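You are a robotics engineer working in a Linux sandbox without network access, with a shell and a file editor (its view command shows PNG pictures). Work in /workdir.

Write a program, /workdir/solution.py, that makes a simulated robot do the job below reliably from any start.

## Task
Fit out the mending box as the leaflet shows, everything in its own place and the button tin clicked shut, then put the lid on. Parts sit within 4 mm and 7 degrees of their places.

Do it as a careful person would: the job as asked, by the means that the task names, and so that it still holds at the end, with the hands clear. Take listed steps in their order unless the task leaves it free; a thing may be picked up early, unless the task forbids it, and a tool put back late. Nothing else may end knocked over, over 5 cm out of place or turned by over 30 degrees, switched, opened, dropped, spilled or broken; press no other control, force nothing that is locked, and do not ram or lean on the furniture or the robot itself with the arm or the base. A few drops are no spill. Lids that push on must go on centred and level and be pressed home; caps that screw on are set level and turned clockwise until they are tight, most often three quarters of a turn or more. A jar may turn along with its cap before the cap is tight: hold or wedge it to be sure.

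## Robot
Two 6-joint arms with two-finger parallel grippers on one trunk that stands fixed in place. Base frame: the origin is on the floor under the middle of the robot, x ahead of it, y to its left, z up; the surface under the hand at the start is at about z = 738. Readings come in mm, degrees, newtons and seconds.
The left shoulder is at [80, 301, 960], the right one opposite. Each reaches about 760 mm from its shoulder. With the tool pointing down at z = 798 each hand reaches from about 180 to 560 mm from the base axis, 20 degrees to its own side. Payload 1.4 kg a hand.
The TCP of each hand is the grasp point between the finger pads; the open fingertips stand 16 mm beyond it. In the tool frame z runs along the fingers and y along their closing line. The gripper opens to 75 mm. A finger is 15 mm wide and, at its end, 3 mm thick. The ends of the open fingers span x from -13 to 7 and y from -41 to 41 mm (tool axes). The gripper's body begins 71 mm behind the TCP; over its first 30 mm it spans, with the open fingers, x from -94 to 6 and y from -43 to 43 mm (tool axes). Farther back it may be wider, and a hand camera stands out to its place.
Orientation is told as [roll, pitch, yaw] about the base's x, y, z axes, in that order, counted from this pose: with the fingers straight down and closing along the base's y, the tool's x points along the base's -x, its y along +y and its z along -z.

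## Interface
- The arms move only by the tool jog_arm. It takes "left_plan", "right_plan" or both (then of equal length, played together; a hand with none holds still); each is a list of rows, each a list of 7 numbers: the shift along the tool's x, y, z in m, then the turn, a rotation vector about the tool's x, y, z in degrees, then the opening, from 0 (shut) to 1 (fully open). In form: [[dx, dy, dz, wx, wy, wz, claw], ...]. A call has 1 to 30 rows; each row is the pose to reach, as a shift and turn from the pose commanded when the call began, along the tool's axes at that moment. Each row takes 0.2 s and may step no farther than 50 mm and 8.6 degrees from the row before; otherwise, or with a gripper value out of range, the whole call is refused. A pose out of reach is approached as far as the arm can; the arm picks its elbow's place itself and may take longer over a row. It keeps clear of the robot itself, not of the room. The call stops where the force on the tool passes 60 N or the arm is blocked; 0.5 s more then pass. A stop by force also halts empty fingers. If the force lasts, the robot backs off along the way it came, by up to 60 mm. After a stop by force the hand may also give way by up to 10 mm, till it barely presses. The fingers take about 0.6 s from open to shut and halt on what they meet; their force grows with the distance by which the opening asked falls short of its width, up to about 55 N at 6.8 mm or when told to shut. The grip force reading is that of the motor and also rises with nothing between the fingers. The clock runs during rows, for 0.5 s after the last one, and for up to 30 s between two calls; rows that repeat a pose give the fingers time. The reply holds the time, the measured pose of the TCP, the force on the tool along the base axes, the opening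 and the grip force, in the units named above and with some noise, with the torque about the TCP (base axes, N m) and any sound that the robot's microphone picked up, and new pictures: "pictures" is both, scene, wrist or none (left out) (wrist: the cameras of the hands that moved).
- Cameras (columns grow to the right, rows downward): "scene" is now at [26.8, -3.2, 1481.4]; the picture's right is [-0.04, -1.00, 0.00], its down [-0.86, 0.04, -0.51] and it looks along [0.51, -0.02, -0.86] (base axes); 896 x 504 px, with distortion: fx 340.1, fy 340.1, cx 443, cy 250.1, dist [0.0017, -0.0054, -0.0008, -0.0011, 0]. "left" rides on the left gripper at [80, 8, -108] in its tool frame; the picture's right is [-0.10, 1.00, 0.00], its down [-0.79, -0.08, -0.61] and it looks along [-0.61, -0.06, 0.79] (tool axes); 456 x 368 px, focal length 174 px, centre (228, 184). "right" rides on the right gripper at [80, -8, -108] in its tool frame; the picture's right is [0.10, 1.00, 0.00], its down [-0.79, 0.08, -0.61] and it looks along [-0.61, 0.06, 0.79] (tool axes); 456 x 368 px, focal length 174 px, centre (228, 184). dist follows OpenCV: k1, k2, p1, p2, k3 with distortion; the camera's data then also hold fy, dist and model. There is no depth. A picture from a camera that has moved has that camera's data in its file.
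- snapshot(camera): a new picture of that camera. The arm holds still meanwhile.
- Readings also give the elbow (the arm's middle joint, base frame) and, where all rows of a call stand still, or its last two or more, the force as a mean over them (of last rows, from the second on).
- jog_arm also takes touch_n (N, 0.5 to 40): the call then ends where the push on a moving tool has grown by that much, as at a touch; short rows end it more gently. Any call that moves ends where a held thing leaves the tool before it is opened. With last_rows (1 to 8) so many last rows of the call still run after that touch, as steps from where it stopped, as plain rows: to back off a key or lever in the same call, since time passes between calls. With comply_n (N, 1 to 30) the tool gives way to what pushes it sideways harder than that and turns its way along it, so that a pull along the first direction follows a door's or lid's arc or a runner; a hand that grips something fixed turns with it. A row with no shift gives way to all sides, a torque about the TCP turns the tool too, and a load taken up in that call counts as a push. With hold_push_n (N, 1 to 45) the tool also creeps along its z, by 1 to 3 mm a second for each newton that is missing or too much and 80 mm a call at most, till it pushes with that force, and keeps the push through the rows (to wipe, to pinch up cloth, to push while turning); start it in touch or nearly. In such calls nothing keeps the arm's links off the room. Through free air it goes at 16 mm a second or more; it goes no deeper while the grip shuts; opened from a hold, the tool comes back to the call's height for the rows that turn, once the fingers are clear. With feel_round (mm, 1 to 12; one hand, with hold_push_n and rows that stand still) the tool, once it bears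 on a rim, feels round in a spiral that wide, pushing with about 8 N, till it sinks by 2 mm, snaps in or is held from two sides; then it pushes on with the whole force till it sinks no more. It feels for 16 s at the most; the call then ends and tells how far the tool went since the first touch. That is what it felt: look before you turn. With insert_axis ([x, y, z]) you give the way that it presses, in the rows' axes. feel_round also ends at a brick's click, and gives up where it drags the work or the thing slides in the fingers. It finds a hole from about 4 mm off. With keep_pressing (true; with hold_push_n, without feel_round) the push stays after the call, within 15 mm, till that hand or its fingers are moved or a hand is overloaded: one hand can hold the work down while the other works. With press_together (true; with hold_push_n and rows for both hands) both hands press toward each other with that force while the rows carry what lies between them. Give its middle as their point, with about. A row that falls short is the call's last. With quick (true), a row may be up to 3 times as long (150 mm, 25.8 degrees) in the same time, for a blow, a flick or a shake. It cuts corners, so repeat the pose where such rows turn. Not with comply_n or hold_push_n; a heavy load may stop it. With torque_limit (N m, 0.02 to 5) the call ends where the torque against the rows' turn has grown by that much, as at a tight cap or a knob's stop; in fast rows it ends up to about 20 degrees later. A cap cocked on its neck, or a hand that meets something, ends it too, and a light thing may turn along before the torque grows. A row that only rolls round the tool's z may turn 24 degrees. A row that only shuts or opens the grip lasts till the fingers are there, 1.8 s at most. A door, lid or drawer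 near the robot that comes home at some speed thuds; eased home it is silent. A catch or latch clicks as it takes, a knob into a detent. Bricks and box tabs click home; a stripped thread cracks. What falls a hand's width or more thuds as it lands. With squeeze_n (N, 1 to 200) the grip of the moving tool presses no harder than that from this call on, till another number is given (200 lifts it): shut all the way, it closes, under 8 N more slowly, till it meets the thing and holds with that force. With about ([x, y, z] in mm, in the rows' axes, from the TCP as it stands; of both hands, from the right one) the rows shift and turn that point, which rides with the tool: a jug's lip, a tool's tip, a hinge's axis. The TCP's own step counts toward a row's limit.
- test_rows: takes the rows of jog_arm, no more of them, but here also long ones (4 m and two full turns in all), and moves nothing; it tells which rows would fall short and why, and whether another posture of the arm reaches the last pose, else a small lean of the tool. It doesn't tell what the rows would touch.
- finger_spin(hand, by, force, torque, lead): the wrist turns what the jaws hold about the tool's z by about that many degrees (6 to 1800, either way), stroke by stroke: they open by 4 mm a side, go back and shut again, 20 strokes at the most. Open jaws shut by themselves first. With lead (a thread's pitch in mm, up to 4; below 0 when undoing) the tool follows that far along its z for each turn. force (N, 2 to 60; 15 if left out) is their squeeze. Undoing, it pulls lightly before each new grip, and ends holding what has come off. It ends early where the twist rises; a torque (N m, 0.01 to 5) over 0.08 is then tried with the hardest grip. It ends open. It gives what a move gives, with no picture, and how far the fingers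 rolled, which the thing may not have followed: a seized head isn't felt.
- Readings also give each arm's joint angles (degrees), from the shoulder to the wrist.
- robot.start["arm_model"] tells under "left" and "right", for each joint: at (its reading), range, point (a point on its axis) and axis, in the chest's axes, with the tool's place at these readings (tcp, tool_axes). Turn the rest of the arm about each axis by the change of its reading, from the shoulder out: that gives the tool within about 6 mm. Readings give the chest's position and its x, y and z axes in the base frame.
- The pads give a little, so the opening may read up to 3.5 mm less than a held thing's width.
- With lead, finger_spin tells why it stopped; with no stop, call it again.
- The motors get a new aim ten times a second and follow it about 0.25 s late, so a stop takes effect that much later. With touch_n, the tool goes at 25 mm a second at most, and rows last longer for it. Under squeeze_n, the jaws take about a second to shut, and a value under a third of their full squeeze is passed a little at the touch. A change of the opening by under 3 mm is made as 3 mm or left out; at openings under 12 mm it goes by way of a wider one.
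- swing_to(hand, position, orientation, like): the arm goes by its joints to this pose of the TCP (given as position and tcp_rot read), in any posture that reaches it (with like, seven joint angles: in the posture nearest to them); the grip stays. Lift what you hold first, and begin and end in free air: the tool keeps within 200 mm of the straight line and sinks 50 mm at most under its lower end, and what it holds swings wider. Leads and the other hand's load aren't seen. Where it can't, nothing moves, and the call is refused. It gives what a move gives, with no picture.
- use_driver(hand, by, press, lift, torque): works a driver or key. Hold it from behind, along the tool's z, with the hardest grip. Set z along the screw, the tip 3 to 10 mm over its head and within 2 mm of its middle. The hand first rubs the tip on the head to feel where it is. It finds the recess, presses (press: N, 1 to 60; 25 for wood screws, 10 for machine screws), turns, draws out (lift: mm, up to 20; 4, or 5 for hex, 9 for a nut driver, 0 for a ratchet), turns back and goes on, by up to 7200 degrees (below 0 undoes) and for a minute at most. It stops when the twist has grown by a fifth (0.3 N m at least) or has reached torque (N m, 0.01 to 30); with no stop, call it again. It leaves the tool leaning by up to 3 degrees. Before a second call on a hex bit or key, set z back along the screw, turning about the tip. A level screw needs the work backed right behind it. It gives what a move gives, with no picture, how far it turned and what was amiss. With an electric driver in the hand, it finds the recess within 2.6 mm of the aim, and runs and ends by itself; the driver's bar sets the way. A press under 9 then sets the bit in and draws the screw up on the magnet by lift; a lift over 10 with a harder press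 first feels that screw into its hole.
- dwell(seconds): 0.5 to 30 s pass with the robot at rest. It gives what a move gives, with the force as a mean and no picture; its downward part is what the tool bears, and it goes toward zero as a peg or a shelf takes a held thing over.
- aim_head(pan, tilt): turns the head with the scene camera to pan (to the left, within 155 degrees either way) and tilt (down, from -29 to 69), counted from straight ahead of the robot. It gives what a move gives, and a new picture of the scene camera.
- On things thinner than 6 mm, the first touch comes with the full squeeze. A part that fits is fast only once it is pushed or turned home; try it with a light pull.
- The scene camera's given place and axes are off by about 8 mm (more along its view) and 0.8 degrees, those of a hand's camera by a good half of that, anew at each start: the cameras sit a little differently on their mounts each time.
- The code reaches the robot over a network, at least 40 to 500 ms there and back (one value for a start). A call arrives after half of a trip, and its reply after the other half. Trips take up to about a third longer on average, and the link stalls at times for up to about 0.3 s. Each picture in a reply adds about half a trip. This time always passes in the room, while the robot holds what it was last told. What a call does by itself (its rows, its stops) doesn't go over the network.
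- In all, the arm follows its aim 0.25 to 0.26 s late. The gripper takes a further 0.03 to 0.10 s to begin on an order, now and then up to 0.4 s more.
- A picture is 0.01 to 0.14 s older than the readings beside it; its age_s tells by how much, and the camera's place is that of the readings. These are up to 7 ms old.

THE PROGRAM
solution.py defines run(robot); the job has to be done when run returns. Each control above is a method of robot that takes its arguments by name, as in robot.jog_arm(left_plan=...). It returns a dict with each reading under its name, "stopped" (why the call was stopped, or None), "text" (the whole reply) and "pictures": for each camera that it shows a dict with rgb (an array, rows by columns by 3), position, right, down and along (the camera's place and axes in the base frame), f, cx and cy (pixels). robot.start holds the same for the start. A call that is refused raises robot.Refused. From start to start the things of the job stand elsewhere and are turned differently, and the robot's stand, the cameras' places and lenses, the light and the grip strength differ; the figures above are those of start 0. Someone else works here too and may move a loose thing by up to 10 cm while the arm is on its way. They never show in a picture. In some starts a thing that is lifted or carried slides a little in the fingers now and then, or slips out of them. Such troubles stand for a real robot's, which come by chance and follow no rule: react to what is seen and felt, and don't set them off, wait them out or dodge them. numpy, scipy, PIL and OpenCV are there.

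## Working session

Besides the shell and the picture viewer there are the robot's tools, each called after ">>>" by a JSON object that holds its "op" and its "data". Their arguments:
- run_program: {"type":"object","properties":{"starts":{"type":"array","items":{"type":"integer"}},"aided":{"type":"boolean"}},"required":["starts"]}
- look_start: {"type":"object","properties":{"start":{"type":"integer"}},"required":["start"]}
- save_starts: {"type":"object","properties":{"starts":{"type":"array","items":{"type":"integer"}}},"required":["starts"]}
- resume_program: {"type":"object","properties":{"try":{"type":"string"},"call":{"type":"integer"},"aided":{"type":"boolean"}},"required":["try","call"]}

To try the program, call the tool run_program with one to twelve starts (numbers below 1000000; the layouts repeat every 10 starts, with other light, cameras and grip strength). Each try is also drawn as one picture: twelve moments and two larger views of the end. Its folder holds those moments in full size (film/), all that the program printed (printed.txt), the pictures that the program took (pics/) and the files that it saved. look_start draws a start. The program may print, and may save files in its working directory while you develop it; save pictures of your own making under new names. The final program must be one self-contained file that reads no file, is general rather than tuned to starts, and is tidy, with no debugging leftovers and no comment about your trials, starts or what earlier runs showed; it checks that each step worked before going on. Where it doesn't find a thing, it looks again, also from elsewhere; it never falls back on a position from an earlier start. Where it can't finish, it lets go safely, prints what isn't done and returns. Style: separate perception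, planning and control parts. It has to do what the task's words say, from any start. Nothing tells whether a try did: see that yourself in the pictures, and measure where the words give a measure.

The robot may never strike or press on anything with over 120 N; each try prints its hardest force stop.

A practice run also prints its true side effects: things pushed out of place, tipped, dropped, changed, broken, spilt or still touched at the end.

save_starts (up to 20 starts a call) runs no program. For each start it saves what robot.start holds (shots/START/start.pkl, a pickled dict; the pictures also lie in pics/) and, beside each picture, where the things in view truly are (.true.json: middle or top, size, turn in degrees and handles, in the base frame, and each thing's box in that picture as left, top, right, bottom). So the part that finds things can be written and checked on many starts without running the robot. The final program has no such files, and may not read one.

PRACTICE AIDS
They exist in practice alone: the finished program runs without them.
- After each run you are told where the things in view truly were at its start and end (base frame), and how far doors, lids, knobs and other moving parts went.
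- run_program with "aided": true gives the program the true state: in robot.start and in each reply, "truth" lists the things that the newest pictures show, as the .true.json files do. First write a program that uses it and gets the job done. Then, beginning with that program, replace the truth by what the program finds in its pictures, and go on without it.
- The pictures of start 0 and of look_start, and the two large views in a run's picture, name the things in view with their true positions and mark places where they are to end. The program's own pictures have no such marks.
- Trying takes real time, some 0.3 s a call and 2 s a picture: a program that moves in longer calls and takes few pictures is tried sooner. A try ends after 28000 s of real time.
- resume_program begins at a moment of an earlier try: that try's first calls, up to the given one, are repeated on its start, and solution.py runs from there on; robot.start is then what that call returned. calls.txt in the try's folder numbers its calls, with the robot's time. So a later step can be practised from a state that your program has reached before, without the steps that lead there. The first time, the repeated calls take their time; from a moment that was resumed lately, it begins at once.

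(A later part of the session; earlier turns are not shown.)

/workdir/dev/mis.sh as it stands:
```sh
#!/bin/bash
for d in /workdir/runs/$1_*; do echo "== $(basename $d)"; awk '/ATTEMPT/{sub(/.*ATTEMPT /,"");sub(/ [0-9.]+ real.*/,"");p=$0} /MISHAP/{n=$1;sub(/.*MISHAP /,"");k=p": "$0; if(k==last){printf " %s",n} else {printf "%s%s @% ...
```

>>> {"op": "run_program", "data": {"starts": [34,37,39,40,41,42,43,44,46,47,48,49], "aided": true}}

```text
start 34: the program did not end by itself; ended at 672 s after 305 calls; force stops 0; side effects: none; picture: runs/047_start34/film.png
truly, at the start (base frame, mm): mending box middle [389.0, 184.0, 779.0], turned -80.0 degrees; long divider middle [406.0, -73.0, 776.0], turned 11.0 degrees; short divider middle [348.0, -22.0, 776.0], turned 13.0 degrees; short divider middle [419.0, -39.0, 776.0], turned 11.0 degrees; mending box lid middle [425.0, -197.0, 795.0], turned 11.0 degrees; white thread reel middle [364.0, 389.0, 782.0], turned -80.0 degrees; yellow thread reel middle [254.0, 384.0, 782.0], turned 66.0 degrees; red thread reel middle [387.0, 684.0, 776.0], turned 64.0 degrees; green thread reel middle [339.0, 527.0, 782.0], turned -80.0 degrees; blue thread reel middle [500.0, 467.0, 776.0], turned -9.0 degrees; black thread reel middle [485.0, 691.0, 776.0], turned 16.0 degrees; gold thimble middle [188.0, 346.0, 764.0], turned -77.0 degrees; silver thimble middle [150.0, 527.0, 767.0], turned 135.0 degrees; green needle case middle [278.0, 466.0, 788.0], turned -125.0 degrees; purple needle case middle [248.0, 582.0, 788.0], turned -80.0 degrees; pin cushion middle [326.0, 596.0, 783.0], turned -80.0 degrees
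truly, at the end (base frame, mm): mending box middle [389.0, 184.0, 779.0], turned -80.0 degrees; long divider middle [410.0, 188.0, 781.0], turned -80.0 degrees; short divider middle [397.0, 138.0, 781.0], turned 10.0 degrees; short divider middle [381.0, 230.0, 781.0], turned 10.0 degrees; mending box lid middle [425.0, -197.0, 795.0], turned 11.0 degrees; white thread reel middle [364.0, 389.0, 782.0], turned -80.0 degrees; yellow thread reel middle [254.0, 384.0, 782.0], turned 66.0 degrees; red thread reel middle [441.0, 216.0, 786.0], turned 54.0 degrees; green thread reel middle [448.0, 173.0, 786.0], turned 126.0 degrees; blue thread reel middle [500.0, 467.0, 776.0], turned -9.0 degrees; black thread reel middle [465.0, 80.0, 786.0], turned -158.0 degrees; gold thimble middle [188.0, 346.0, 764.0], turned -77.0 degrees; green needle case middle [278.0, 466.0, 788.0], turned -125.0 degrees; purple needle case middle [248.0, 582.0, 788.0], turned -80.0 degrees; pin cushion middle [326.0, 596.0, 783.0], turned -80.0 degrees; button tin middle [351.0, 458.0, 779.0], turned -80.0 degrees

start 37: the program ran to its end; ended at 2342 s after 951 calls; force stops 0; side effects: none; picture: runs/047_start37/film.png
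truly, at the start (base frame, mm): mending box middle [518.0, 61.0, 772.0], turned -104.0 degrees; long divider middle [405.0, -203.0, 770.0], turned -14.0 degrees; short divider middle [372.0, -136.0, 770.0], turned -14.0 degrees; short divider middle [459.0, -187.0, 770.0], turned -14.0 degrees; mending box lid middle [376.0, -320.0, 781.0], turned -14.0 degrees; white thread reel middle [550.0, 248.0, 775.0], turned -103.0 degrees; yellow thread reel middle [419.0, 261.0, 775.0], turned -87.0 degrees; red thread reel middle [799.0, 323.0, 769.0], turned -134.0 degrees; green thread reel middle [578.0, 371.0, 775.0], turned -103.0 degrees; blue thread reel middle [692.0, 248.0, 769.0], turned 177.0 degrees; black thread reel middle [618.0, 379.0, 762.0], turned -112.0 degrees; gold thimble middle [346.0, 192.0, 753.0], turned 156.0 degrees; silver thimble middle [488.0, 447.0, 758.0], turned -114.0 degrees; green needle case middle [461.0, 324.0, 780.0], turned 27.0 degrees; purple needle case middle [534.0, 330.0, 780.0], turned 1.0 degrees; pin cushion middle [592.0, 433.0, 776.0], turned -103.0 degrees
truly, at the end (base frame, mm): mending box middle [517.0, 61.0, 772.0], turned -103.0 degrees; long divider middle [536.0, 58.0, 774.0], turned 77.0 degrees; short divider middle [508.0, 20.0, 774.0], turned -13.0 degrees; short divider middle [527.0, 103.0, 774.0], turned -13.0 degrees; mending box lid middle [376.0, -320.0, 781.0], turned -14.0 degrees; white thread reel middle [590.0, 152.0, 778.0], turned 148.0 degrees; yellow thread reel middle [581.0, 114.0, 778.0], turned -100.0 degrees; red thread reel middle [570.0, 69.0, 778.0], turned 138.0 degrees; green thread reel middle [561.0, 31.0, 778.0], turned -139.0 degrees; blue thread reel middle [551.0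, -14.0, 778.0], turned -142.0 degrees; black thread reel middle [542.0, -52.0, 778.0], turned 121.0 degrees; gold thimble middle [538.0, 163.0, 792.0], turned 93.0 degrees; silver thimble middle [532.0, 149.0, 762.0], turned 67.0 degrees; green needle case middle [519.0, 80.0, 784.0], turned 36.0 degrees; purple needle case middle [511.0, 44.0, 784.0], turned -51.0 degrees; pin cushion middle [592.0, 433.0, 776.0], turned -103.0 degrees
stopped

start 39: the program ran to its end; ended at 1903 s after 1005 calls; force stops 0; side effects: none; picture: runs/047_start39/film.png
truly, at the start (base frame, mm): mending box middle [539.0, 122.0, 770.0], turned 11.0 degrees; long divider middle [570.0, -145.0, 768.0], turned 11.0 degrees; short divider middle [512.0, -100.0, 768.0], turned 11.0 degrees; short divider middle [612.0, -109.0, 768.0], turned 11.0 degrees; mending box lid middle [591.0, -252.0, 780.0], turned 11.0 degrees; white thread reel middle [452.0, 326.0, 773.0], turned -157.0 degrees; yellow thread reel middle [372.0, 382.0, 773.0], turned -37.0 degrees; red thread reel middle [720.0, 567.0, 767.0], turned 147.0 degrees; green thread reel middle [530.0, 451.0, 773.0], turned -93.0 degrees; blue thread reel middle [577.0, 318.0, 773.0], turned -59.0 degrees; black thread reel middle [538.0, 590.0, 767.0], turned 102.0 degrees; gold thimble middle [339.0, 303.0, 755.0], turned 93.0 degrees; silver thimble middle [399.0, 561.0, 757.0], turned 114.0 degrees; green needle case middle [429.0, 370.0, 779.0], turned 169.0 degrees; purple needle case middle [475.0, 522.0, 779.0], turned 121.0 degrees; pin cushion middle [534.0, 522.0, 775.0], turned -93.0 degrees
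truly, at the end (base frame, mm): mending box middle [539.0, 121.0, 770.0], turned 11.0 degrees; long divider middle [535.0, 142.0, 772.0], turned 11.0 degrees; short divider middle [492.0, 113.0, 772.0], turned 101.0 degrees; short divider middle [586.0, 131.0, 772.0], turned 101.0 degrees; mending box lid middle [539.0, 122.0, 823.0], turned 11.0 degrees; white thread reel middle [412.0, 154.0, 777.0], turned -70.0 degrees; yellow thread reel middle [456.0, 163.0, 777.0], turned -18.0 degrees; red thread reel middle [507.0, 172.0, 777.0], turned 82.0 degrees; green thread reel middle [551.0, 181.0, 777.0], turned -150.0 degrees; blue thread reel middle [600.0, 190.0, 777.0], turned -76.0 degrees; black thread reel middle [644.0, 199.0, 777.0], turned 5.0 degrees; silver thimble middle [467.0, 105.0, 792.0], turned -13.0 degrees; green needle case middle [519.0, 114.0, 783.0], turned 82.0 degrees; purple needle case middle [561.0, 122.0, 783.0], turned 65.0 degrees; pin cushion middle [456.0, 50.0, 779.0], turned 157.0 degrees; button tin middle [550.0, 67.0, 774.0], turned 22.0 degrees

start 40: the program ran to its end; ended at 2068 s after 960 calls; force stops 0; side effects: none; picture: runs/047_start40/film.png
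truly, at the start (base frame, mm): mending box middle [511.0, 52.0, 765.0], turned -90.0 degrees; long divider middle [469.0, -212.0, 764.0], turned -4.0 degrees; short divider middle [430.0, -156.0, 764.0], turned -4.0 degrees; short divider middle [514.0, -189.0, 764.0], turned -4.0 degrees; mending box lid middle [461.0, -322.0, 775.0], turned -4.0 degrees; white thread reel middle [424.0, 307.0, 755.0], turned -154.0 degrees; yellow thread reel middle [411.0, 277.0, 768.0], turned -176.0 degrees; red thread reel middle [572.0, 525.0, 762.0], turned -126.0 degrees; green thread reel middle [527.0, 378.0, 768.0], turned -91.0 degrees; blue thread reel middle [608.0, 298.0, 768.0], turned -126.0 degrees; black thread reel middle [734.0, 431.0, 762.0], turned 2.0 degrees; gold thimble middle [358.0, 294.0, 752.0], turned -99.0 degrees; silver thimble middle [392.0, 523.0, 748.0], turned 72.0 degrees; green needle case middle [464.0, 287.0, 773.0], turned 120.0 degrees; purple needle case middle [424.0, 497.0, 753.0], turned -153.0 degrees; pin cushion middle [527.0, 442.0, 769.0], turned -91.0 degrees
truly, at the end (base frame, mm): mending box middle [513.0, 50.0, 765.0], turned -90.0 degrees; long divider middle [533.0, 51.0, 767.0], turned 90.0 degrees; short divider middle [513.0, 93.0, 767.0], turned 0.0 degrees; short divider middle [514.0, 7.0, 767.0], turned 0.0 degrees; mending box lid middle [514.0, 51.0, 813.0], turned 90.0 degrees; white thread reel middle [564.0, 156.0, 772.0], turned 157.0 degrees; yellow thread reel middle [564.0, 117.0, 772.0], turned 14.0 degrees; red thread reel middle [564.0, 71.0, 772.0], turned 70.0 degrees; green thread reel middle [564.0, 30.0, 772.0], turned -97.0 degrees; blue thread reel middle [564.0, -16.0, 772.0], turned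 -164.0 degrees; black thread reel middle [564.0, -56.0, 772.0], turned -66.0 degrees; gold thimble middle [510.0, 155.0, 786.0], turned -3.0 degrees; silver thimble middle [510.0, 117.0, 786.0], turned -104.0 degrees; green needle case middle [510.0, 70.0, 777.0], turned 113.0 degrees; purple needle case middle [510.0, 31.0, 777.0], turned -5.0 degrees; pin cushion middle [464.0, 137.0, 773.0], turned -151.0 degrees

start 41: the program ran to its end; ended at 1809 s after 830 calls; force stops 0; side effects: none; picture: runs/047_start41/film.png
truly, at the start (base frame, mm): mending box middle [530.0, 41.0, 764.0], turned -98.0 degrees; long divider middle [495.0, -216.0, 761.0], turned -7.0 degrees; short divider middle [459.0, -159.0, 761.0], turned -7.0 degrees; short divider middle [541.0, -195.0, 761.0], turned -7.0 degrees; mending box lid middle [483.0, -317.0, 773.0], turned -7.0 degrees; white thread reel middle [586.0, 244.0, 767.0], turned -43.0 degrees; yellow thread reel middle [511.0, 259.0, 767.0], turned -13.0 degrees; red thread reel middle [652.0, 427.0, 767.0], turned -59.0 degrees; green thread reel middle [569.0, 389.0, 767.0], turned -97.0 degrees; blue thread reel middle [628.0, 247.0, 767.0], turned -97.0 degrees; black thread reel middle [807.0, 378.0, 761.0], turned 119.0 degrees; gold thimble middle [372.0, 260.0, 752.0], turned -169.0 degrees; silver thimble middle [447.0, 437.0, 749.0], turned -139.0 degrees; green needle case middle [508.0, 320.0, 772.0], turned -81.0 degrees; purple needle case middle [501.0, 464.0, 772.0], turned -97.0 degrees; pin cushion middle [577.0, 455.0, 768.0], turned -97.0 degrees
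truly, at the end (base frame, mm): mending box middle [531.0, 41.0, 764.0], turned -98.0 degrees; long divider middle [550.0, 38.0, 766.0], turned 82.0 degrees; short divider middle [524.0, -3.0, 766.0], turned -8.0 degrees; short divider middle [537.0, 86.0, 766.0], turned -8.0 degrees; mending box lid middle [531.0, 41.0, 813.0], turned 82.0 degrees; white thread reel middle [599.0, 142.0, 771.0], turned -44.0 degrees; yellow thread reel middle [593.0, 101.0, 771.0], turned -110.0 degrees; red thread reel middle [587.0, 54.0, 771.0], turned -127.0 degrees; green thread reel middle [580.0, 12.0, 771.0], turned -157.0 degrees; blue thread reel middle [573.0, -35.0, 771.0], turned -165.0 degrees; black thread reel middle [567.0, -77.0, 771.0], turned 47.0 degrees; gold thimble middle [543.0, 149.0, 785.0], turned 145.0 degrees; silver thimble middle [539.0, 111.0, 785.0], turned -151.0 degrees; green needle case middle [531.0, 61.0, 776.0], turned -6.0 degrees; purple needle case middle [525.0, 22.0, 776.0], turned -120.0 degrees; pin cushion middle [493.0, 137.0, 772.0], turned -150.0 degrees

start 42: the program ran to its end; ended at 1795 s after 939 calls; force stops 0; side effects: none; picture: runs/047_start42/film.png
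truly, at the start (base frame, mm): mending box middle [531.0, 27.0, 767.0], turned -94.0 degrees; long divider middle [498.0, -239.0, 765.0], turned 0.0 degrees; short divider middle [449.0, -188.0, 765.0], turned 0.0 degrees; short divider middle [546.0, -213.0, 765.0], turned 0.0 degrees; mending box lid middle [498.0, -347.0, 776.0], turned 0.0 degrees; white thread reel middle [576.0, 298.0, 757.0], turned 2.0 degrees; yellow thread reel middle [389.0, 242.0, 770.0], turned -129.0 degrees; red thread reel middle [764.0, 350.0, 764.0], turned -32.0 degrees; green thread reel middle [541.0, 368.0, 770.0], turned -14.0 degrees; blue thread reel middle [682.0, -19.0, 764.0], turned -172.0 degrees; black thread reel middle [735.0, 399.0, 764.0], turned 99.0 degrees; gold thimble middle [341.0, 283.0, 748.0], turned 63.0 degrees; silver thimble middle [404.0, 385.0, 754.0], turned -42.0 degrees; green needle case middle [585.0, 363.0, 775.0], turned -43.0 degrees; purple needle case middle [485.0, 436.0, 775.0], turned -91.0 degrees; pin cushion middle [555.0, 434.0, 771.0], turned -91.0 degrees
truly, at the end (base frame, mm): mending box middle [535.0, 27.0, 767.0], turned -96.0 degrees; long divider middle [553.0, 25.0, 769.0], turned 84.0 degrees; short divider middle [539.0, 69.0, 769.0], turned -6.0 degrees; short divider middle [530.0, -14.0, 769.0], turned -5.0 degrees; mending box lid middle [535.0, 27.0, 813.0], turned 84.0 degrees; white thread reel middle [594.0, 125.0, 773.0], turned 166.0 degrees; yellow thread reel middle [590.0, 86.0, 773.0], turned 135.0 degrees; red thread reel middle [586.0, 42.0, 773.0], turned -135.0 degrees; green thread reel middle [582.0, 2.0, 773.0], turned -80.0 degrees; blue thread reel middle [578.0, -41.0, 773.0], turned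 -140.0 degrees; black thread reel middle [574.0, -81.0, 773.0], turned 56.0 degrees; gold thimble middle [542.0, 128.0, 786.0], turned -9.0 degrees; silver thimble middle [539.0, 92.0, 786.0], turned 141.0 degrees; green needle case middle [534.0, 46.0, 778.0], turned -60.0 degrees; purple needle case middle [530.0, 8.0, 778.0], turned -98.0 degrees; pin cushion middle [495.0, 115.0, 774.0], turned -44.0 degrees

start 43: the program ran to its end; ended at 1766 s after 867 calls; force stops 0; side effects: none; picture: runs/047_start43/film.png
truly, at the start (base frame, mm): mending box middle [407.0, 14.0, 772.0], turned -109.0 degrees; long divider middle [347.0, -236.0, 770.0], turned -16.0 degrees; short divider middle [319.0, -171.0, 770.0], turned -16.0 degrees; short divider middle [398.0, -222.0, 770.0], turned -16.0 degrees; mending box lid middle [315.0, -347.0, 781.0], turned -16.0 degrees; white thread reel middle [489.0, 215.0, 775.0], turned -105.0 degrees; yellow thread reel middle [439.0, 221.0, 775.0], turned -150.0 degrees; red thread reel middle [688.0, 293.0, 769.0], turned 36.0 degrees; green thread reel middle [524.0, 346.0, 775.0], turned -105.0 degrees; blue thread reel middle [591.0, 238.0, 775.0], turned 166.0 degrees; black thread reel middle [788.0, 337.0, 769.0], turned 4.0 degrees; gold thimble middle [384.0, 236.0, 758.0], turned 165.0 degrees; silver thimble middle [428.0, 469.0, 760.0], turned 7.0 degrees; green needle case middle [427.0, 325.0, 781.0], turned 15.0 degrees; purple needle case middle [490.0, 456.0, 781.0], turned -76.0 degrees; pin cushion middle [541.0, 411.0, 776.0], turned -105.0 degrees
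truly, at the end (base frame, mm): mending box middle [408.0, 14.0, 772.0], turned -109.0 degrees; long divider middle [427.0, 7.0, 774.0], turned 71.0 degrees; short divider middle [393.0, -29.0, 774.0], turned -19.0 degrees; short divider middle [423.0, 57.0, 774.0], turned -20.0 degrees; mending box lid middle [408.0, 14.0, 822.0], turned 71.0 degrees; white thread reel middle [495.0, 103.0, 779.0], turned -139.0 degrees; yellow thread reel middle [481.0, 62.0, 779.0], turned -71.0 degrees; red thread reel middle [466.0, 16.0, 779.0], turned -51.0 degrees; green thread reel middle [451.0, -24.0, 779.0], turned -131.0 degrees; blue thread reel middle [435.0, -70.0, 779.0], turned 64.0 degrees; black thread reel middle [421.0, -110.0, 779.0], turned 31.0 degrees; gold thimble middle [442.0, 119.0, 794.0], turned 75.0 degrees; silver thimble middle [429.0, 81.0, 794.0], turned -43.0 degrees; green needle case middle [411.0, 35.0, 785.0], turned 101.0 degrees; purple needle case middle [399.0, -4.0, 785.0], turned -110.0 degrees; pin cushion middle [388.0, 117.0, 781.0], turned -177.0 degrees

start 44: the program ran to its end; ended at 2272 s after 842 calls; force stops 0; side effects: none; picture: runs/047_start44/film.png
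truly, at the start (base frame, mm): mending box middle [389.0, 184.0, 779.0], turned -80.0 degrees; long divider middle [406.0, -73.0, 776.0], turned 11.0 degrees; short divider middle [348.0, -22.0, 776.0], turned 13.0 degrees; short divider middle [419.0, -39.0, 776.0], turned 11.0 degrees; mending box lid middle [425.0, -197.0, 795.0], turned 11.0 degrees; white thread reel middle [364.0, 389.0, 782.0], turned -80.0 degrees; yellow thread reel middle [254.0, 384.0, 782.0], turned 66.0 degrees; red thread reel middle [387.0, 684.0, 776.0], turned 64.0 degrees; green thread reel middle [339.0, 527.0, 782.0], turned -80.0 degrees; blue thread reel middle [500.0, 467.0, 776.0], turned -9.0 degrees; black thread reel middle [485.0, 691.0, 776.0], turned 16.0 degrees; gold thimble middle [189.0, 343.0, 764.0], turned -77.0 degrees; green needle case middle [278.0, 466.0, 788.0], turned -125.0 degrees; purple needle case middle [248.0, 582.0, 788.0], turned -80.0 degrees; pin cushion middle [326.0, 596.0, 783.0], turned -80.0 degrees; button tin middle [351.0, 458.0, 779.0], turned -80.0 degrees
truly, at the end (base frame, mm): mending box middle [389.0, 184.0, 779.0], turned -80.0 degrees; long divider middle [410.0, 188.0, 781.0], turned -80.0 degrees; short divider middle [398.0, 138.0, 781.0], turned 11.0 degrees; short divider middle [380.0, 230.0, 781.0], turned 10.0 degrees; mending box lid middle [424.0, -197.0, 795.0], turned 12.0 degrees; yellow thread reel middle [430.0, 265.0, 786.0], turned 107.0 degrees; red thread reel middle [440.0, 216.0, 786.0], turned 53.0 degrees; green thread reel middle [447.0, 173.0, 786.0], turned -61.0 degrees; blue thread reel middle [457.0, 123.0, 786.0], turned -170.0 degrees; black thread reel middle [464.0, 80.0, 786.0], turned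 -157.0 degrees; gold thimble middle [189.0, 343.0, 764.0], turned -77.0 degrees; silver thimble middle [373.0, 257.0, 801.0], turned 84.0 degrees; green needle case middle [383.0, 204.0, 792.0], turned -62.0 degrees; purple needle case middle [391.0, 163.0, 792.0], turned -130.0 degrees; button tin middle [351.0, 458.0, 779.0], turned -80.0 degrees; tape measure middle [205.0, 451.0, 781.0], turned -110.0 degrees
stopped

start 46: the program ran to its end; ended at 1860 s after 871 calls; force stops 0; side effects: none; picture: runs/047_start46/film.png
truly, at the start (base frame, mm): mending box middle [448.0, 4.0, 775.0], turned 172.0 degrees; long divider middle [404.0, -254.0, 774.0], turned -12.0 degrees; short divider middle [369.0, -188.0, 774.0], turned -12.0 degrees; short divider middle [457.0, -237.0, 774.0], turned -12.0 degrees; mending box lid middle [379.0, -371.0, 785.0], turned -12.0 degrees; white thread reel middle [500.0, 180.0, 778.0], turned -102.0 degrees; yellow thread reel middle [455.0, 207.0, 778.0], turned 4.0 degrees; red thread reel middle [797.0, 226.0, 772.0], turned 163.0 degrees; green thread reel middle [527.0, 305.0, 778.0], turned -102.0 degrees; blue thread reel middle [578.0, 211.0, 778.0], turned -136.0 degrees; black thread reel middle [726.0, 417.0, 772.0], turned -145.0 degrees; gold thimble middle [403.0, 361.0, 764.0], turned 176.0 degrees; silver thimble middle [395.0, 414.0, 776.0], turned -64.0 degrees; green needle case middle [443.0, 257.0, 783.0], turned -102.0 degrees; purple needle case middle [469.0, 382.0, 783.0], turned -102.0 degrees; pin cushion middle [540.0, 367.0, 779.0], turned -102.0 degrees
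truly, at the end (base frame, mm): mending box middle [451.0, 2.0, 775.0], turned 173.0 degrees; long divider middle [448.0, -17.0, 777.0], turned -7.0 degrees; short divider middle [493.0, -4.0, 777.0], turned -97.0 degrees; short divider middle [408.0, 7.0, 777.0], turned -97.0 degrees; mending box lid middle [451.0, 2.0, 822.0], turned -7.0 degrees; white thread reel middle [549.0, -62.0, 782.0], turned -154.0 degrees; yellow thread reel middle [510.0, -57.0, 782.0], turned 79.0 degrees; red thread reel middle [464.0, -51.0, 782.0], turned -160.0 degrees; green thread reel middle [425.0, -46.0, 782.0], turned 69.0 degrees; blue thread reel middle [379.0, -40.0, 782.0], turned -136.0 degrees; black thread reel middle [340.0, -35.0, 782.0], turned 163.0 degrees; gold thimble middle [555.0, -8.0, 795.0], turned -116.0 degrees; silver thimble middle [518.0, -5.0, 795.0], turned -100.0 degrees; green needle case middle [470.0, 2.0, 787.0], turned 168.0 degrees; purple needle case middle [432.0, 7.0, 787.0], turned -146.0 degrees; pin cushion middle [543.0, 40.0, 783.0], turned 131.0 degrees

start 47: the program ran to its end; ended at 2063 s after 968 calls; force stops 0; side effects: none; picture: runs/047_start47/film.png
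truly, at the start (base frame, mm): mending box middle [518.0, 61.0, 772.0], turned -104.0 degrees; long divider middle [405.0, -203.0, 770.0], turned -14.0 degrees; short divider middle [372.0, -136.0, 770.0], turned -14.0 degrees; short divider middle [459.0, -187.0, 770.0], turned -14.0 degrees; mending box lid middle [376.0, -320.0, 781.0], turned -14.0 degrees; white thread reel middle [550.0, 248.0, 775.0], turned -103.0 degrees; yellow thread reel middle [419.0, 261.0, 775.0], turned -87.0 degrees; red thread reel middle [799.0, 323.0, 769.0], turned -134.0 degrees; green thread reel middle [578.0, 371.0, 775.0], turned -103.0 degrees; blue thread reel middle [692.0, 248.0, 769.0], turned 177.0 degrees; black thread reel middle [615.0, 379.0, 762.0], turned -112.0 degrees; gold thimble middle [350.0, 190.0, 752.0], turned 164.0 degrees; silver thimble middle [491.0, 448.0, 758.0], turned -113.0 degrees; green needle case middle [461.0, 324.0, 780.0], turned 27.0 degrees; purple needle case middle [534.0, 330.0, 780.0], turned 1.0 degrees; pin cushion middle [592.0, 433.0, 776.0], turned -103.0 degrees
truly, at the end (base frame, mm): mending box middle [519.0, 61.0, 772.0], turned -104.0 degrees; long divider middle [537.0, 56.0, 774.0], turned 76.0 degrees; short divider middle [529.0, 102.0, 774.0], turned -14.0 degrees; short divider middle [509.0, 19.0, 774.0], turned -14.0 degrees; mending box lid middle [519.0, 61.0, 819.0], turned 76.0 degrees; white thread reel middle [593.0, 151.0, 778.0], turned -162.0 degrees; yellow thread reel middle [583.0, 112.0, 778.0], turned -109.0 degrees; red thread reel middle [573.0, 68.0, 778.0], turned 137.0 degrees; green thread reel middle [563.0, 30.0, 778.0], turned -139.0 degrees; blue thread reel middle [552.0, -14.0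, 778.0], turned 179.0 degrees; black thread reel middle [543.0, -53.0, 778.0], turned 120.0 degrees; gold thimble middle [541.0, 163.0, 792.0], turned 135.0 degrees; silver thimble middle [532.0, 125.0, 792.0], turned 94.0 degrees; green needle case middle [521.0, 79.0, 784.0], turned 28.0 degrees; purple needle case middle [512.0, 43.0, 784.0], turned -43.0 degrees; pin cushion middle [490.0, 155.0, 780.0], turned -147.0 degrees

start 48: the program ran to its end; ended at 1957 s after 936 calls; force stops 0; side effects: none; picture: runs/047_start48/film.png
truly, at the start (base frame, mm): mending box middle [425.0, 60.0, 774.0], turned -100.0 degrees; long divider middle [354.0, -180.0, 772.0], turned -14.0 degrees; short divider middle [325.0, -114.0, 772.0], turned -14.0 degrees; short divider middle [403.0, -163.0, 772.0], turned -14.0 degrees; mending box lid middle [324.0, -295.0, 783.0], turned -14.0 degrees; white thread reel middle [490.0, 243.0, 776.0], turned -102.0 degrees; yellow thread reel middle [377.0, 264.0, 776.0], turned 78.0 degrees; red thread reel middle [776.0, 454.0, 771.0], turned -166.0 degrees; green thread reel middle [517.0, 368.0, 776.0], turned -102.0 degrees; blue thread reel middle [652.0, 258.0, 771.0], turned 54.0 degrees; black thread reel middle [721.0, 349.0, 771.0], turned 147.0 degrees; gold thimble middle [435.0, 273.0, 762.0], turned -115.0 degrees; silver thimble middle [417.0, 540.0, 757.0], turned 154.0 degrees; green needle case middle [406.0, 321.0, 782.0], turned -176.0 degrees; purple needle case middle [459.0, 445.0, 782.0], turned -102.0 degrees; pin cushion middle [530.0, 430.0, 778.0], turned -102.0 degrees
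truly, at the end (base frame, mm): mending box middle [425.0, 60.0, 774.0], turned -100.0 degrees; long divider middle [444.0, 57.0, 775.0], turned 80.0 degrees; short divider middle [432.0, 102.0, 775.0], turned -10.0 degrees; short divider middle [418.0, 18.0, 775.0], turned -10.0 degrees; mending box lid middle [426.0, 60.0, 821.0], turned 80.0 degrees; white thread reel middle [492.0, 155.0, 780.0], turned -97.0 degrees; yellow thread reel middle [486.0, 116.0, 780.0], turned 178.0 degrees; red thread reel middle [479.0, 71.0, 780.0], turned 72.0 degrees; green thread reel middle [472.0, 32.0, 780.0], turned -112.0 degrees; blue thread reel middle [464.0, -14.0, 780.0], turned -46.0 degrees; black thread reel middle [457.0, -53.0, 780.0], turned 84.0 degrees; gold thimble middle [440.0, 164.0, 794.0], turned -39.0 degrees; silver thimble middle [434.0, 126.0, 794.0], turned -119.0 degrees; green needle case middle [425.0, 79.0, 785.0], turned 174.0 degrees; purple needle case middle [419.0, 42.0, 785.0], turned -142.0 degrees; pin cushion middle [392.0, 153.0, 781.0], turned -164.0 degrees

start 49: the program ran to its end; ended at 2441 s after 1208 calls; force stops 0; side effects: none; picture: runs/047_start49/film.png
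truly, at the start (base frame, mm): mending box middle [539.0, 122.0, 770.0], turned 11.0 degrees; long divider middle [570.0, -145.0, 768.0], turned 11.0 degrees; short divider middle [512.0, -100.0, 768.0], turned 11.0 degrees; short divider middle [612.0, -109.0, 768.0], turned 11.0 degrees; mending box lid middle [591.0, -252.0, 780.0], turned 11.0 degrees; white thread reel middle [452.0, 326.0, 773.0], turned -157.0 degrees; yellow thread reel middle [372.0, 382.0, 773.0], turned -37.0 degrees; red thread reel middle [720.0, 567.0, 767.0], turned 147.0 degrees; green thread reel middle [530.0, 451.0, 773.0], turned -93.0 degrees; blue thread reel middle [577.0, 318.0, 773.0], turned -59.0 degrees; black thread reel middle [538.0, 590.0, 767.0], turned 102.0 degrees; gold thimble middle [340.0, 303.0, 755.0], turned 94.0 degrees; silver thimble middle [399.0, 562.0, 757.0], turned 114.0 degrees; green needle case middle [429.0, 370.0, 779.0], turned 169.0 degrees; purple needle case middle [475.0, 522.0, 779.0], turned 121.0 degrees; pin cushion middle [534.0, 522.0, 775.0], turned -93.0 degrees
truly, at the end (base frame, mm): mending box middle [517.0, 217.0, 770.0], turned 0.0 degrees; long divider middle [517.0, 238.0, 772.0], turned 0.0 degrees; short divider middle [469.0, 216.0, 772.0], turned 90.0 degrees; short divider middle [565.0, 217.0, 772.0], turned 90.0 degrees; mending box lid middle [592.0, -243.0, 785.0], turned 10.0 degrees; white thread reel middle [398.0, 272.0, 777.0], turned -112.0 degrees; yellow thread reel middle [443.0, 272.0, 777.0], turned -29.0 degrees; red thread reel middle [494.0, 273.0, 777.0], turned 69.0 degrees; green thread reel middle [539.0, 273.0, 777.0], turned -153.0 degrees; blue thread reel middle [590.0, 274.0, 777.0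], turned -65.0 degrees; black thread reel middle [635.0, 273.0, 777.0], turned -4.0 degrees; gold thimble middle [401.0, 212.0, 792.0], turned 31.0 degrees; silver thimble middle [443.0, 213.0, 792.0], turned -29.0 degrees; green needle case middle [496.0, 214.0, 783.0], turned 69.0 degrees; purple needle case middle [538.0, 213.0, 783.0], turned -11.0 degrees; pin cushion middle [421.0, 161.0, 779.0], turned 151.0 degrees
stopped
```

```bash
cd /workdir; dev/mis.sh 047 | cut -c1-170; tail -5 runs/047_start34/log.txt | cut -c1-200; cat runs/047_start34/printed.txt | tail; ls runs/047_start34 | head -30
```

```text
== 047_start34
== 047_start37
blue reel: hover it is no longer where it was @297
blue reel: take the fingers did not get round it @467
silver thimble: hover it is no longer where it was @588
silver thimble: take the fingers did not get round it @685 707 725
silver thimble: advance it does not sit in its place @951
7 left real 2874 cpu 364
== 047_start39
button tin: take it slipped out of the fingers @680
button tin: take the fingers did not get round it @738
[] real 2602 cpu 301
== 047_start40
purple needle case: take the fingers did not get round it @490
silver thimble: hover it keeps moving @538
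[] real 2683 cpu 318
== 047_start41
[] real 2452 cpu 263
== 047_start42
blue reel: take the fingers did not get round it @427
[] real 2594 cpu 278
== 047_start43
[] real 2451 cpu 289
== 047_start44
gold thimble: find it was not found @683
gold thimble: hover the arm met something on its way @694 703 749
gold thimble: take it slipped out of the fingers @813
gold thimble: hover the arm met something on its way @832 842
7 left real 2783 cpu 471
== 047_start46
green reel: hover it is no longer where it was @272
[] real 2543 cpu 287
== 047_start47
silver thimble: take the fingers did not close on it as they should @507
[] real 2752 cpu 314
== 047_start48
silver thimble: take the fingers did not close on it as they should @557
[] real 2736 cpu 311
== 047_start49
box lid: insert it does not go into its holder @979
box lid: check the box was not where it had been @1003
long divider: take the fingers did not close on it as they should @1029 1053 1103
long divider: take the fingers did not get round it @1152 1208
[long divider, box lid] real 3629 cpu 429
 303   669s     . jog l 24  [515.1, 402.9, 868.0] F [2.0, 0.6, 0.3] w 74.8 
 304   671s     . jog l 5  [513.0, 459.4, 871.6] F [-1.5, 0.4, 0.5] w 74.8 
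 305   672s     . jog l 1 {'pictures': 'wrist'} [513.9, 459.3, 872.3] F [0.0, 0.2, -0.4] w 74.8 
 305   672s     review blue reel True [497.9 468.  776.5] tilt 0 cert 0.32 terr [-2.1  1.   0.5] [0.2s]
 305   672s     search_for GreCas:0 ButTin:19 [0.1s]
calls.txt
ck135.pkl
ck178.pkl
ck223.pkl
ck262.pkl
ck302.pkl
ck45.pkl
ck89.pkl
film
film.png
log.txt
ov
pics
printed.txt
rec.pkl
solution.py
```

```bash
cd /workdir && free -m; dmesg 2>/dev/null | tail -5; cat /sys/fs/cgroup/memory.events /sys/fs/cgroup/memory.max /sys/fs/cgroup/memory.peak 2>/dev/null; tail -3 runs/047_start34/calls.txt | cut -c1-200; cat dev/rp.py
```

```text
               total        used        free      shared  buff/cache   available
Mem:            3984         410        2755          13        1074        3574
Swap:              0           0           0
303 669.3 s jog_arm
304 670.8 s jog_arm
305 671.6 s jog_arm
"exec this: replay helpers.  job=replay('006_start5',ck=None,until=N)"
exec(open('/workdir/dev/dv.py').read())
STOP_AT=RESUME=None;MAXBAD=99
exec(compile(open('/workdir/dev/wrap.py').read(),'/workdir/dev/wrap.py','exec'))
D.pics=False;D.log=sys.stdout
def rdir(run): return sorted(glob.glob(f'/workdir/runs/{run}*'),key=len)[0]
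@functools.lru_cache(2)
def records(run):
    R={};f=open(rdir(run)+'/rec.pkl','rb')
    try:
        while True: r=pickle.load(f);R[r[0]]=r[1:]
    except Exception: return R
def reply(run,n): return _unpack(records(run)[n][2])
class End(BaseException): pass
class Replay:
    Refused=ValueError
    def __init__(s,run,until): s.run,s.until,s.start=run,until,reply(run,0)
    def __getattr__(s,name):
        def call(**kw):
            if D.n>=s.until or D.n+1 not in records(s.run): raise End
            n0,k0,o=records(s.run)[D.n+1]
            if n0!=name or set(k0)!=set(kw): LOG('DIVERGED',n0,list(k0),name,list(kw));raise End
            o=_unpack(o);_seen(name,kw,o);return o
        return call
def ckpt(run,n):
    c=max(k for k in (int(os.path.basename(f)[2:-4]) for f in glob.glob(rdir(run)+'/ck*.pkl')) if k<=n)
    job=_load(f'{rdir(run)}/ck{c}.pkl',Replay(run,n));refresh(job);return job
def replay(run,until,fresh=False):
    try:
        if fresh: D.n=0;job=Job(Replay(run,until));job.get_bearings()
        else: job=ckpt(run,until-1)
        job.fit_out()
    except End: pass
    return job
def forward(job,run,upto):
    "advance the calibration through recorded calls without replaying decisions; returns {n:[views]}"
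    V={};w=job.world
    for n in range(D.n+1,upto+1):
        o=reply(run,n);D.n=n;job.arms.reply=o
        for t in o.get('truth') or []: D.truth[t['name']]=[u for u in o['truth'] if u['name']==t['name']];D.fresh[t['name']]=n
        for c in SIDES: w.calibration.travelled(c,tool_read(o,c))
        for c in o['pictures']:
            v=w.view(o,c);V.setdefault(n,[]).append(v)
            if c!='scene' and w.overlooks_box(v): w.register(v)
    return V
```

```bash
cd /workdir && cat src/f_planning.py; grep -n "^def clearance" -A22 src/a_geometry.py; grep -n "^def carry_all" -A5 src/a_geometry.py
```

```text
# ======================================================================================
# Planning
# ======================================================================================

CEILING = 88.0
APART = 42.0
REGRIP = 5.0
PLAY = 11.0

# How far beyond the TCP a pinch may lie, and what counts against that.
DEPTHS = ((3, 0.0), (8, 0.2), (12, 1.2), (18, 5.0))
FAR_DEPTHS = ((8, 0.2), (12, 1.2), (15, 2.5), (18, 5.0), (20, 8.0), (22, 14.0), (25, 25.0))


def other(side):
    return SIDES[side == "left"]


def arm_bodies(side, tool):
    return [hand_body(FULL_OPENING).at(tool)] + limb_bodies(side, tool)


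def drawn_in(side, azimuth, roll=0.0):
    """The pose of a hand that is held high and near its shoulder."""
    return joint_frames(side, (azimuth, 3, 102, 68, 0, roll))[-1]


def off_platform(tool, points):
    """The tool's pose, shifted ahead as far as keeps some points of it off the edge of the robot's own platform."""
    (_, _, low), (front, side, high) = PLATFORM.bounds[0]
    xs, ys, zs = carry(tool, points).T
    nearness = np.minimum(np.interp(zs, (low - 30, low - 10, high + 15, high + 45), (0, 1, 1, 0)), (side + 45 - np.abs(ys)).clip(0) / 30)
    return moved(tool, (((front + 20 - xs).clip(0) * nearness).max(), 0, 0))


class Grips:
    """Ways to hold a part: poses of the tool in the part's frame, with the width held and what counts against each."""

    def __init__(self, grips):
        self.grips = list(grips)
        self.poses, self.widths, self.flaws = map(np.array, zip(*self.grips))

    @classmethod
    def of(cls, part, pinches, step=7.5, depths=DEPTHS):
        grips, body = [], part.at(np.eye(4))
        for rank, (point, closing, width) in enumerate(pinches):
            endwise, slantwise = part.turns == ROUND and closing[2] == 1, closing.max() < 1
            for y in (closing, -closing)[:1 + (closing[2] > 0 or part.turns != ROUND)]:
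                pinch, x = pose(point), unit(np.cross(y, np.roll(y, 1)))
                pinch[:3, :3] = np.c_[x, y, np.cross(x, y)]
                for angle, (depth, flaw) in itertools.product([0] if endwise else np.arange(0, 360, step), depths):
                    grip = pinch @ pose(turn=(0, angle, 0)) @ pose(-UP * depth)
                    pads = carry(grip, [(front, width / 2 - 1.5, np.clip(12, depth - 6, depth)) for front in (0, 4.5)])
                    if body.distance(pads, 5).min() < 0.7 and body.distance(carry(grip, hand_points(round(width) + 8)), 5).min() > 2:
                        hidden = max(52 - angle_between(carry(grip, CAMERA.middle) - point, UP), 0) * part.swivels
                        grips.append((grip, width, flaw + 0.5 * rank ** 2 + 10 * slantwise + hidden / 10))
        return cls(grips)


class Station:
    """A pose in which a part is taken up or put down.

    onward is the cost of getting it from there to its seat, and misgrips are poses in which the tool has failed there.
    """

    def __init__(self, T, mouth=0.0, onward=np.inf, misgrips=()):
        self.T, self.mouth, self.onward, self.misgrips, self.costs = T, mouth, onward, misgrips, None


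class Planner:
    """Chooses grips, places, viewpoints and paths. Its costs are about 1 for each slight risk."""

    def __init__(self, world):
        self.world, self.grips, self.random = world, {}, np.random.default_rng(0)

    # ---- grips

    def grips_for(self, part):
        if part.name not in self.grips:
            self.grips[part.name] = Grips.of(part, part.pinches)
        return self.grips[part.name]

    def stretch_for(self, part):
        """Adds the best of a much finer choice of grips, if an arm barely reaches the part."""
        if not far_out(part):
            return
        point, closing, width = part.pinches[0]
        fine = Grips.of(part, [(point + rise * UP, closing, width) for rise in (0, 6, 10)], 1.0, FAR_DEPTHS)
        costs = self.rate(part, Station(part.T), nearer_side(part), fine)[0] + fine.flaws
        self.grips[part.name] = Grips(self.grips_for(part).grips + [fine.grips[k] for k in np.argsort(costs)[:12]])

    def rate(self, part, station, side, grips, without=None):
        """For each grip, the cost and the pose of the best way to have the hand at a station."""
        tools = (station.T @ part.symmetries)[None] @ grips.poses[:, None]
        tilt, slant = np.degrees(np.arccos(-tools[..., 2, 2].clip(-1, 1))), np.degrees(np.abs(tools[..., 2, 1]))
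        some = np.nonzero((tilt < 80) & (slant < np.minimum(slant.min(1, keepdims=True) + 4, 35)))
        costs = np.full(tilt.shape, np.inf)
        above = tools[some] + np.outer([0, 0, station.mouth + 15, 0], [0, 0, 0, 1])
        room = np.minimum(*(self.world.calibration.room(side, poses) for poses in (tools[some], above)))
        cramp = 5 / (room.clip(0) + 1) + (12 - room).clip(0) * station.mouth / 100
        costs[some] = np.where(room > 0.3, cramp + (tilt[some] / 45) ** 2 + (slant[some] / 15) ** 2, np.inf)
        for misgrip in station.misgrips:
            costs += REGRIP * (np.abs((tools - misgrip)[..., :3, :] / (0.4, 0.4, 0.4, 25)).max((-2, -1)) < 1)
        for width in np.unique(grips.widths):
            some = np.nonzero(np.isfinite(costs) & (grips.widths == width)[:, None])
            if len(some[0]):
                costs[some] += self.tightness(tools[some], round(width + PLAY / 2), (part, without))
        return costs.min(1), tools[np.arange(len(tools)), costs.argmin(1)]

    def tightness(self, tools, opening, ignored):
        """The cost of how near a hand in each of some poses, and on its way down there, comes to things."""
        world, hand = self.world, hand_points(opening)
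        leeway = 1 + np.linalg.norm(hand - (0, 0, 10), axis=1) / 45
        points = carry_all(tools, hand)
        floor = np.minimum(clearance(points, world.trays, 15), points[..., 2] - world.table)
        bodies = [body for body in world.fixed() + world.fittings() + world.known() if body not in world.trays and body not in ignored]
        beside = clearance(points, bodies, 25)
        beside[:, ::3] = np.minimum(beside[:, ::3], clearance(points[:, ::3] + UP * 25, bodies, 25))
        beside = np.minimum(beside, clearance(points + UP * 65, [PLATFORM] + world.furniture, 25))
        floor, beside = (np.where(gaps < limit, gaps / leeway, 15).min(1) for gaps, limit in ((floor, 15), (beside, 25)))
        costs = 3 / (floor.clip(0) + 0.5) + 40 * (0.3 - floor).clip(0) + 18 / (beside.clip(-1) + 1.6) + 25 * (-1 - beside).clip(0) - 1.2
        return np.where((floor > -0.7) & (beside > -2), costs, np.inf)

    def risk(self, part, tool, width):
        return self.tightness(tool[None], round(width + PLAY / 2), (part,))[0]

    def opening_for(self, part, tool, width):
        """The opening that leaves the fingers the most room between a part and its neighbours."""
        plays = np.array([1.8, 1.4, 1, 0.75, 0.5, 0.35]) * PLAY
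        openings = np.minimum(width + plays, FULL_OPENING).round()
        return openings[np.argmin([self.tightness(tool[None], opening, (part,))[0] + 30 / play for opening, play in zip(openings, plays)])]

    def costs_at(self, part, station, without=None):
        """The cost of each grip at a station, for each hand."""
        if station.costs is None:
            station.costs, station.tools = map(np.array, zip(*(
                self.rate(part, station, side, self.grips_for(part), without) for side in SIDES)))
        return station.costs

    # ---- routes of parts

    def free_spots(self, part):
        """Places on the table and its trays that have the most room round them."""
        world = self.world
        things = [Body("", [solid], tray.T, tray.scale) for tray in world.trays for solid in tray.solids[1:]]
        room = room_within(grown(world.top, -25) & ~footprints([world.box, PLATFORM] + things + world.furniture + world.known(part)))
        merit = np.where((room > part.reach + 5) & (REACHES.min(0) < 600) & (REACHES.min(0) > 200),
                         np.minimum(room, 70) - 0.2 * REACHES.max(0).clip(520, 750), -np.inf)
        spots = []
        while len(spots) < 7 and np.isfinite(merit.max()):
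            spot = MAP[np.unravel_index(merit.argmax(), merit.shape)]
            merit[np.linalg.norm(MAP - spot, axis=-1) < 110] = -np.inf
            spots.append(spot + UP * world.ground(spot, part))
        return spots

    def resting_places(self, part):
        """Poses in which a part can be put down; a long one also has room where it came from."""
        places = [T for T in part.origins if part.reach > LONG and not self.world.over_box(part.at(T))]
        return places + [part.standing(way, spot) for spot in self.free_spots(part) for way in part.ways_to_rest(45)]

    def stopovers(self, part, seat):
        """Stations at which a part can be put down and taken anew on the way to its seat."""
        world, flaws = self.world, self.grips_for(part).flaws
        stations = [Station(world.seat(twin), twin.mouth) for twin in world.parts if twins(part, twin) and not twin.seated]
        if part.paint != "ply":
            stations = [Station(T) for T in self.resting_places(part)]
        for _ in range(3):
            onward = np.min([self.costs_at(part, station) + station.onward for station in stations + [seat]], 0)
            for station in stations:
                station.onward = (station.costs + flaws + onward).min() + REGRIP
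        return stations

    def dumps(self, part):
        """Stations at which to be rid of a held part: at rest if that can be, or else as it is held."""
        anyhow = [part.standing(spin(turn) @ part.T, spot + 10 * UP) for spot in self.free_spots(part) for turn in range(0, 360, 45)]
        return [Station(T, 0.0, 0.0) for T in self.resting_places(part)] + [Station(T, 0.0, 50.0) for T in anyhow]

    def seat_station(self, part):
        return Station(self.world.seat(part), part.mouth, 0.0)

    def pick(self, part, aside=False):
        """How to take a part up to get it to its seat, or else aside: the cost, hand, tool pose, width and stations ahead."""
        start, seat, grips = Station(part.T, misgrips=part.misgrips), self.seat_station(part), self.grips_for(part)
        taking, stations = self.costs_at(part, start) + grips.flaws, [] if aside else [seat]
        if not np.isfinite(taking).any():
            return np.inf, None, None, None, []
        totals = taking + self.costs_at(part, seat)
        if aside or totals.min() > taking.min() + (seat.costs + grips.flaws).min() + REGRIP:
            stations += [station for station in self.stopovers(part, seat) if part.gap(station.T, part.T)[0] > 20 + 100 * aside]
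            totals = taking + np.min([station.costs + station.onward for station in stations] + [taking + np.inf], 0)
        chance = self.random.random(totals.shape) * part.failures
        hand, grip = np.unravel_index((totals + chance).argmin(), totals.shape)
        return totals[hand, grip], SIDES[hand], start.tools[hand, grip], grips.widths[grip], stations

    def put(self, part, side, grip, width, stations):
        """Where to put a part as it is now held: the cost, the station and the tool's pose there."""
        choice = np.inf, None, None
        for station in sorted(stations, key=lambda station: station.onward):
            if station.onward < choice[0]:
                (cost,), (tool,) = self.rate(part, station, side, Grips([(grip, width, 0)]))
                choice = min(choice, (cost + station.onward, station, tool), key=lambda option: option[0])
        return choice

    def difficulty(self, part, without=None):
        """The least cost of taking a part up at all."""
        return (self.costs_at(part, Station(part.T), without) + self.grips_for(part).flaws).min()

    def hindrance(self, part):
        """A loose part that had better be moved before this one is taken, if there is one."""
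        cost, culprit = min(self.difficulty(part), 60), None
        for neighbour in self.world.neighbours(part) if cost > 3 * REGRIP else ():
            beside = neighbour.centre[2] > part.foot and length(neighbour.centre - part.centre) < part.reach + neighbour.reach + 110
            if beside and not neighbour.seated:
                detour = self.difficulty(part, neighbour) + 2 * REGRIP
                if detour < cost and detour + self.difficulty(neighbour) < cost:
                    cost, culprit = detour + self.difficulty(neighbour), neighbour
        return culprit

    def press(self, part):
        """The hand, and its pose, to bear on the middle of a lid with shut fingers."""
        top = pose(UP * part.corners[:, 2].max() * part.scale)
        fingers = Grips((top @ spin(turn) @ pose(turn=(0, 180 + tilt, 0)) @ pose((-1, 0, -15)), 0, 0)
                        for tilt in range(-50, 51, 5) for turn in range(0, 360 // part.turns, 15))
        options = [(*self.rate(part, Station(self.world.seat(part)), side, fingers), side) for side in SIDES]
        costs, tools, side = min(options, key=lambda option: option[0].min())
        return side, tools[costs.argmin()] if np.isfinite(costs.min()) else None

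    # ---- viewpoints

    def viewpoint(self, side, tools, body, eyes=(), margin=18.0, busy=()):
        """A pose from which a hand's camera sees a body well, and differently from some eyes, with its cost.

        tools are the present poses of both hands; if the other one cannot make way, busy are the poses that it will take.
        """
        world, mount, count = self.world, self.world.calibration.mounts[side], 900
        low, high = np.transpose([(-25, 25), (115, 190), (-40, 40), (-105, 105), (-0.4, 0.4), (-0.7, -0.2), (140, 260)])
        draws = self.random.uniform(low, high, (count, 7))
        turns = Rotation.from_euler("ZYX", draws[:, :3] + (heading(body.centre - SHOULDERS[side]), 0, 0), degrees=True)
        distance = draws[:, 6] + margin + 90 * (np.arange(count) % 5 == 0)
        poses = np.tile(np.eye(4), (count, 1, 1))
        poses[:, :3, :3] = (turns * Rotation.from_euler("z", draws[:, 3:4], degrees=True)).as_matrix()
        aims = carry(mount, unit(np.c_[draws[:, 4:6], np.ones(count)]) * distance[:, None])
        poses[:, :3, 3] = body.centre - np.einsum("nij,nj->ni", poses[:, :3, :3], aims)
        points, lenses = carry_all(poses, hand_points(FULL_OPENING)), carry_all(poses, mount[None, :3, 3])[:, 0]
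        arm = [limb for tool in busy for limb in arm_bodies(other(side), tool)]
        feasible = ((world.calibration.room(side, poses) > 4) & (points[..., 2].min(1) > world.table + CEILING + margin - 18)
                    & (clearance(points, world.fixed() + world.known(), margin).min(1) >= margin)
                    & (clearance(points, arm, APART + 25).min(1) >= APART + 25))
        rays = unit(lenses - body.centre)
        joints = joints_for(side, poses)
        costs = distance / 60 + np.abs(joints - joints_for(side, tools[side])).max(1) / 120 + (-OUTWARD[side] * joints[:, 0] / 45).clip(0) ** 3
        costs += ((50 - joints[:, 2]) / 10).clip(0)
        costs += sum(2.5 * np.abs(rays @ unit(eye - body.centre)) ** 3 for eye in eyes) + 6 * np.maximum(0.6 - rays[:, 2], 0)
        hiding = [thing for thing in world.fixed() + world.known() if thing.name != body.name] + arm
        sizes = np.ptp(body.corners, axis=0)
        faces = np.abs(rays @ body.T[:3, :3]) @ (sizes.min() / sizes)
        marks = body.samples()
        if busy:
            marks = np.vstack([marks + 6 * unit(marks - body.centre), body.outward(np.vstack([8 * ring(9), 8 * ring(9) + 12 * UP]))])
        options = [(costs[k] - 1.5 * min(faces[k], 1) + 5 * (1 - unhidden(marks, lenses[k], hiding, 5).mean()), poses[k])
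                   for k in np.argsort(np.where(feasible, costs - 1.5 * faces, np.inf))[:min(feasible.sum(), 45)]
                   if self.limb_room(side, poses[k], arm) > 20]
        options.sort(key=lambda option: option[0])
        return next((option for option in options[:8] if not busy or self.path(
            side, tools, option[1], hand_points(FULL_OPENING))[1] > 18), (np.inf, None))

    # ---- paths

    def limb_room(self, side, tool, arm):
        """How far the forearm and wrist stay from the other arm and the furniture."""
        joints = np.array([frame[:3, 3] for frame in joint_frames(side, joints_for(side, tool))])
        points = np.vstack([np.linspace(joints[2], joints[3], 7), joints[4]])
        return min(clearance(points, arm, 150).min() - APART, clearance(points, self.world.furniture, 100).min()) - 42

    def path(self, side, tools, goal, points):
        """Poses that take a hand over the things to its goal, and the room that they leave.

        points lie on the hand and on what it holds, in the tool's frame.
        """
        world, arm = self.world, arm_bodies(other(side), tools[other(side)])
        ends = [joints_for(side, T) for T in (tools[side], goal)]
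        near = [drawn_in(side, joints[0], joints[5]) for joints in ends]

        def aloft(T, ceiling):
            return off_platform(raised(T, max(world.table + ceiling - carry(T, points)[:, 2].min(), 0)), points)

        def room(poses):
            hand = carry_all(np.array(poses), points)
            beside = clearance(hand, world.furniture + [PLATFORM], 25).min(1)
            allowance = np.max([25 - beside[k] - 0.15 * np.abs(hand - hand[k]).max((1, 2)) for k in (0, -1)], 0)
            return min((beside + allowance.clip(0)).min(), clearance(hand, arm, APART + 25).min() - APART,
                       *(self.limb_room(side, T, arm) for T in poses[::-2]))

        options = []
        for ceiling, detour in ((CEILING, []), (1.7 * CEILING, []), (CEILING, near[:1]), (CEILING, near[1:]), (CEILING, near)):
            stops = [joints_for(side, T) for T in (aloft(tools[side], ceiling), *detour, aloft(goal, ceiling))]
            poses = [tools[side], aloft(tools[side], ceiling)]
            for a, b in zip(stops, stops[1:]):
                poses += [aloft(joint_frames(side, q)[-1], ceiling) for q in np.linspace(a, b, 2 + int(np.abs(a - b).max() / 4))[1:-1]]
            poses += [aloft(goal, ceiling), goal]
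            options.append((poses, room(poses)))
            if options[-1][1] > 18:
                break
        return max(options, key=lambda option: option[1])
336:def clearance(points, bodies, limit):
337-    """Distance from each of an array of points to the nearest of the bodies, or the limit if that is less."""
338-    flat = np.asfortranarray(points.reshape(-1, 3))
339-    low, high, nearest = flat.min(0) - limit, flat.max(0) + limit, np.full(len(flat), float(limit))
340-    for body in bodies:
341-        if length(np.clip(body.centre, low, high) - body.centre) < body.reach * body.scale:
342-            nearest = np.minimum(nearest, body.distance(flat, limit))
343-    return nearest.reshape(points.shape[:-1])
57:def carry_all(poses, points):
58-    """The points as carried by each of an array of poses."""
59-    return points @ poses[:, :3, :3].transpose(0, 2, 1) + poses[:, None, :3, 3]
60-
61-
62-def moved(T, shift=(0, 0, 0), turn=(0, 0, 0), about=None):
```

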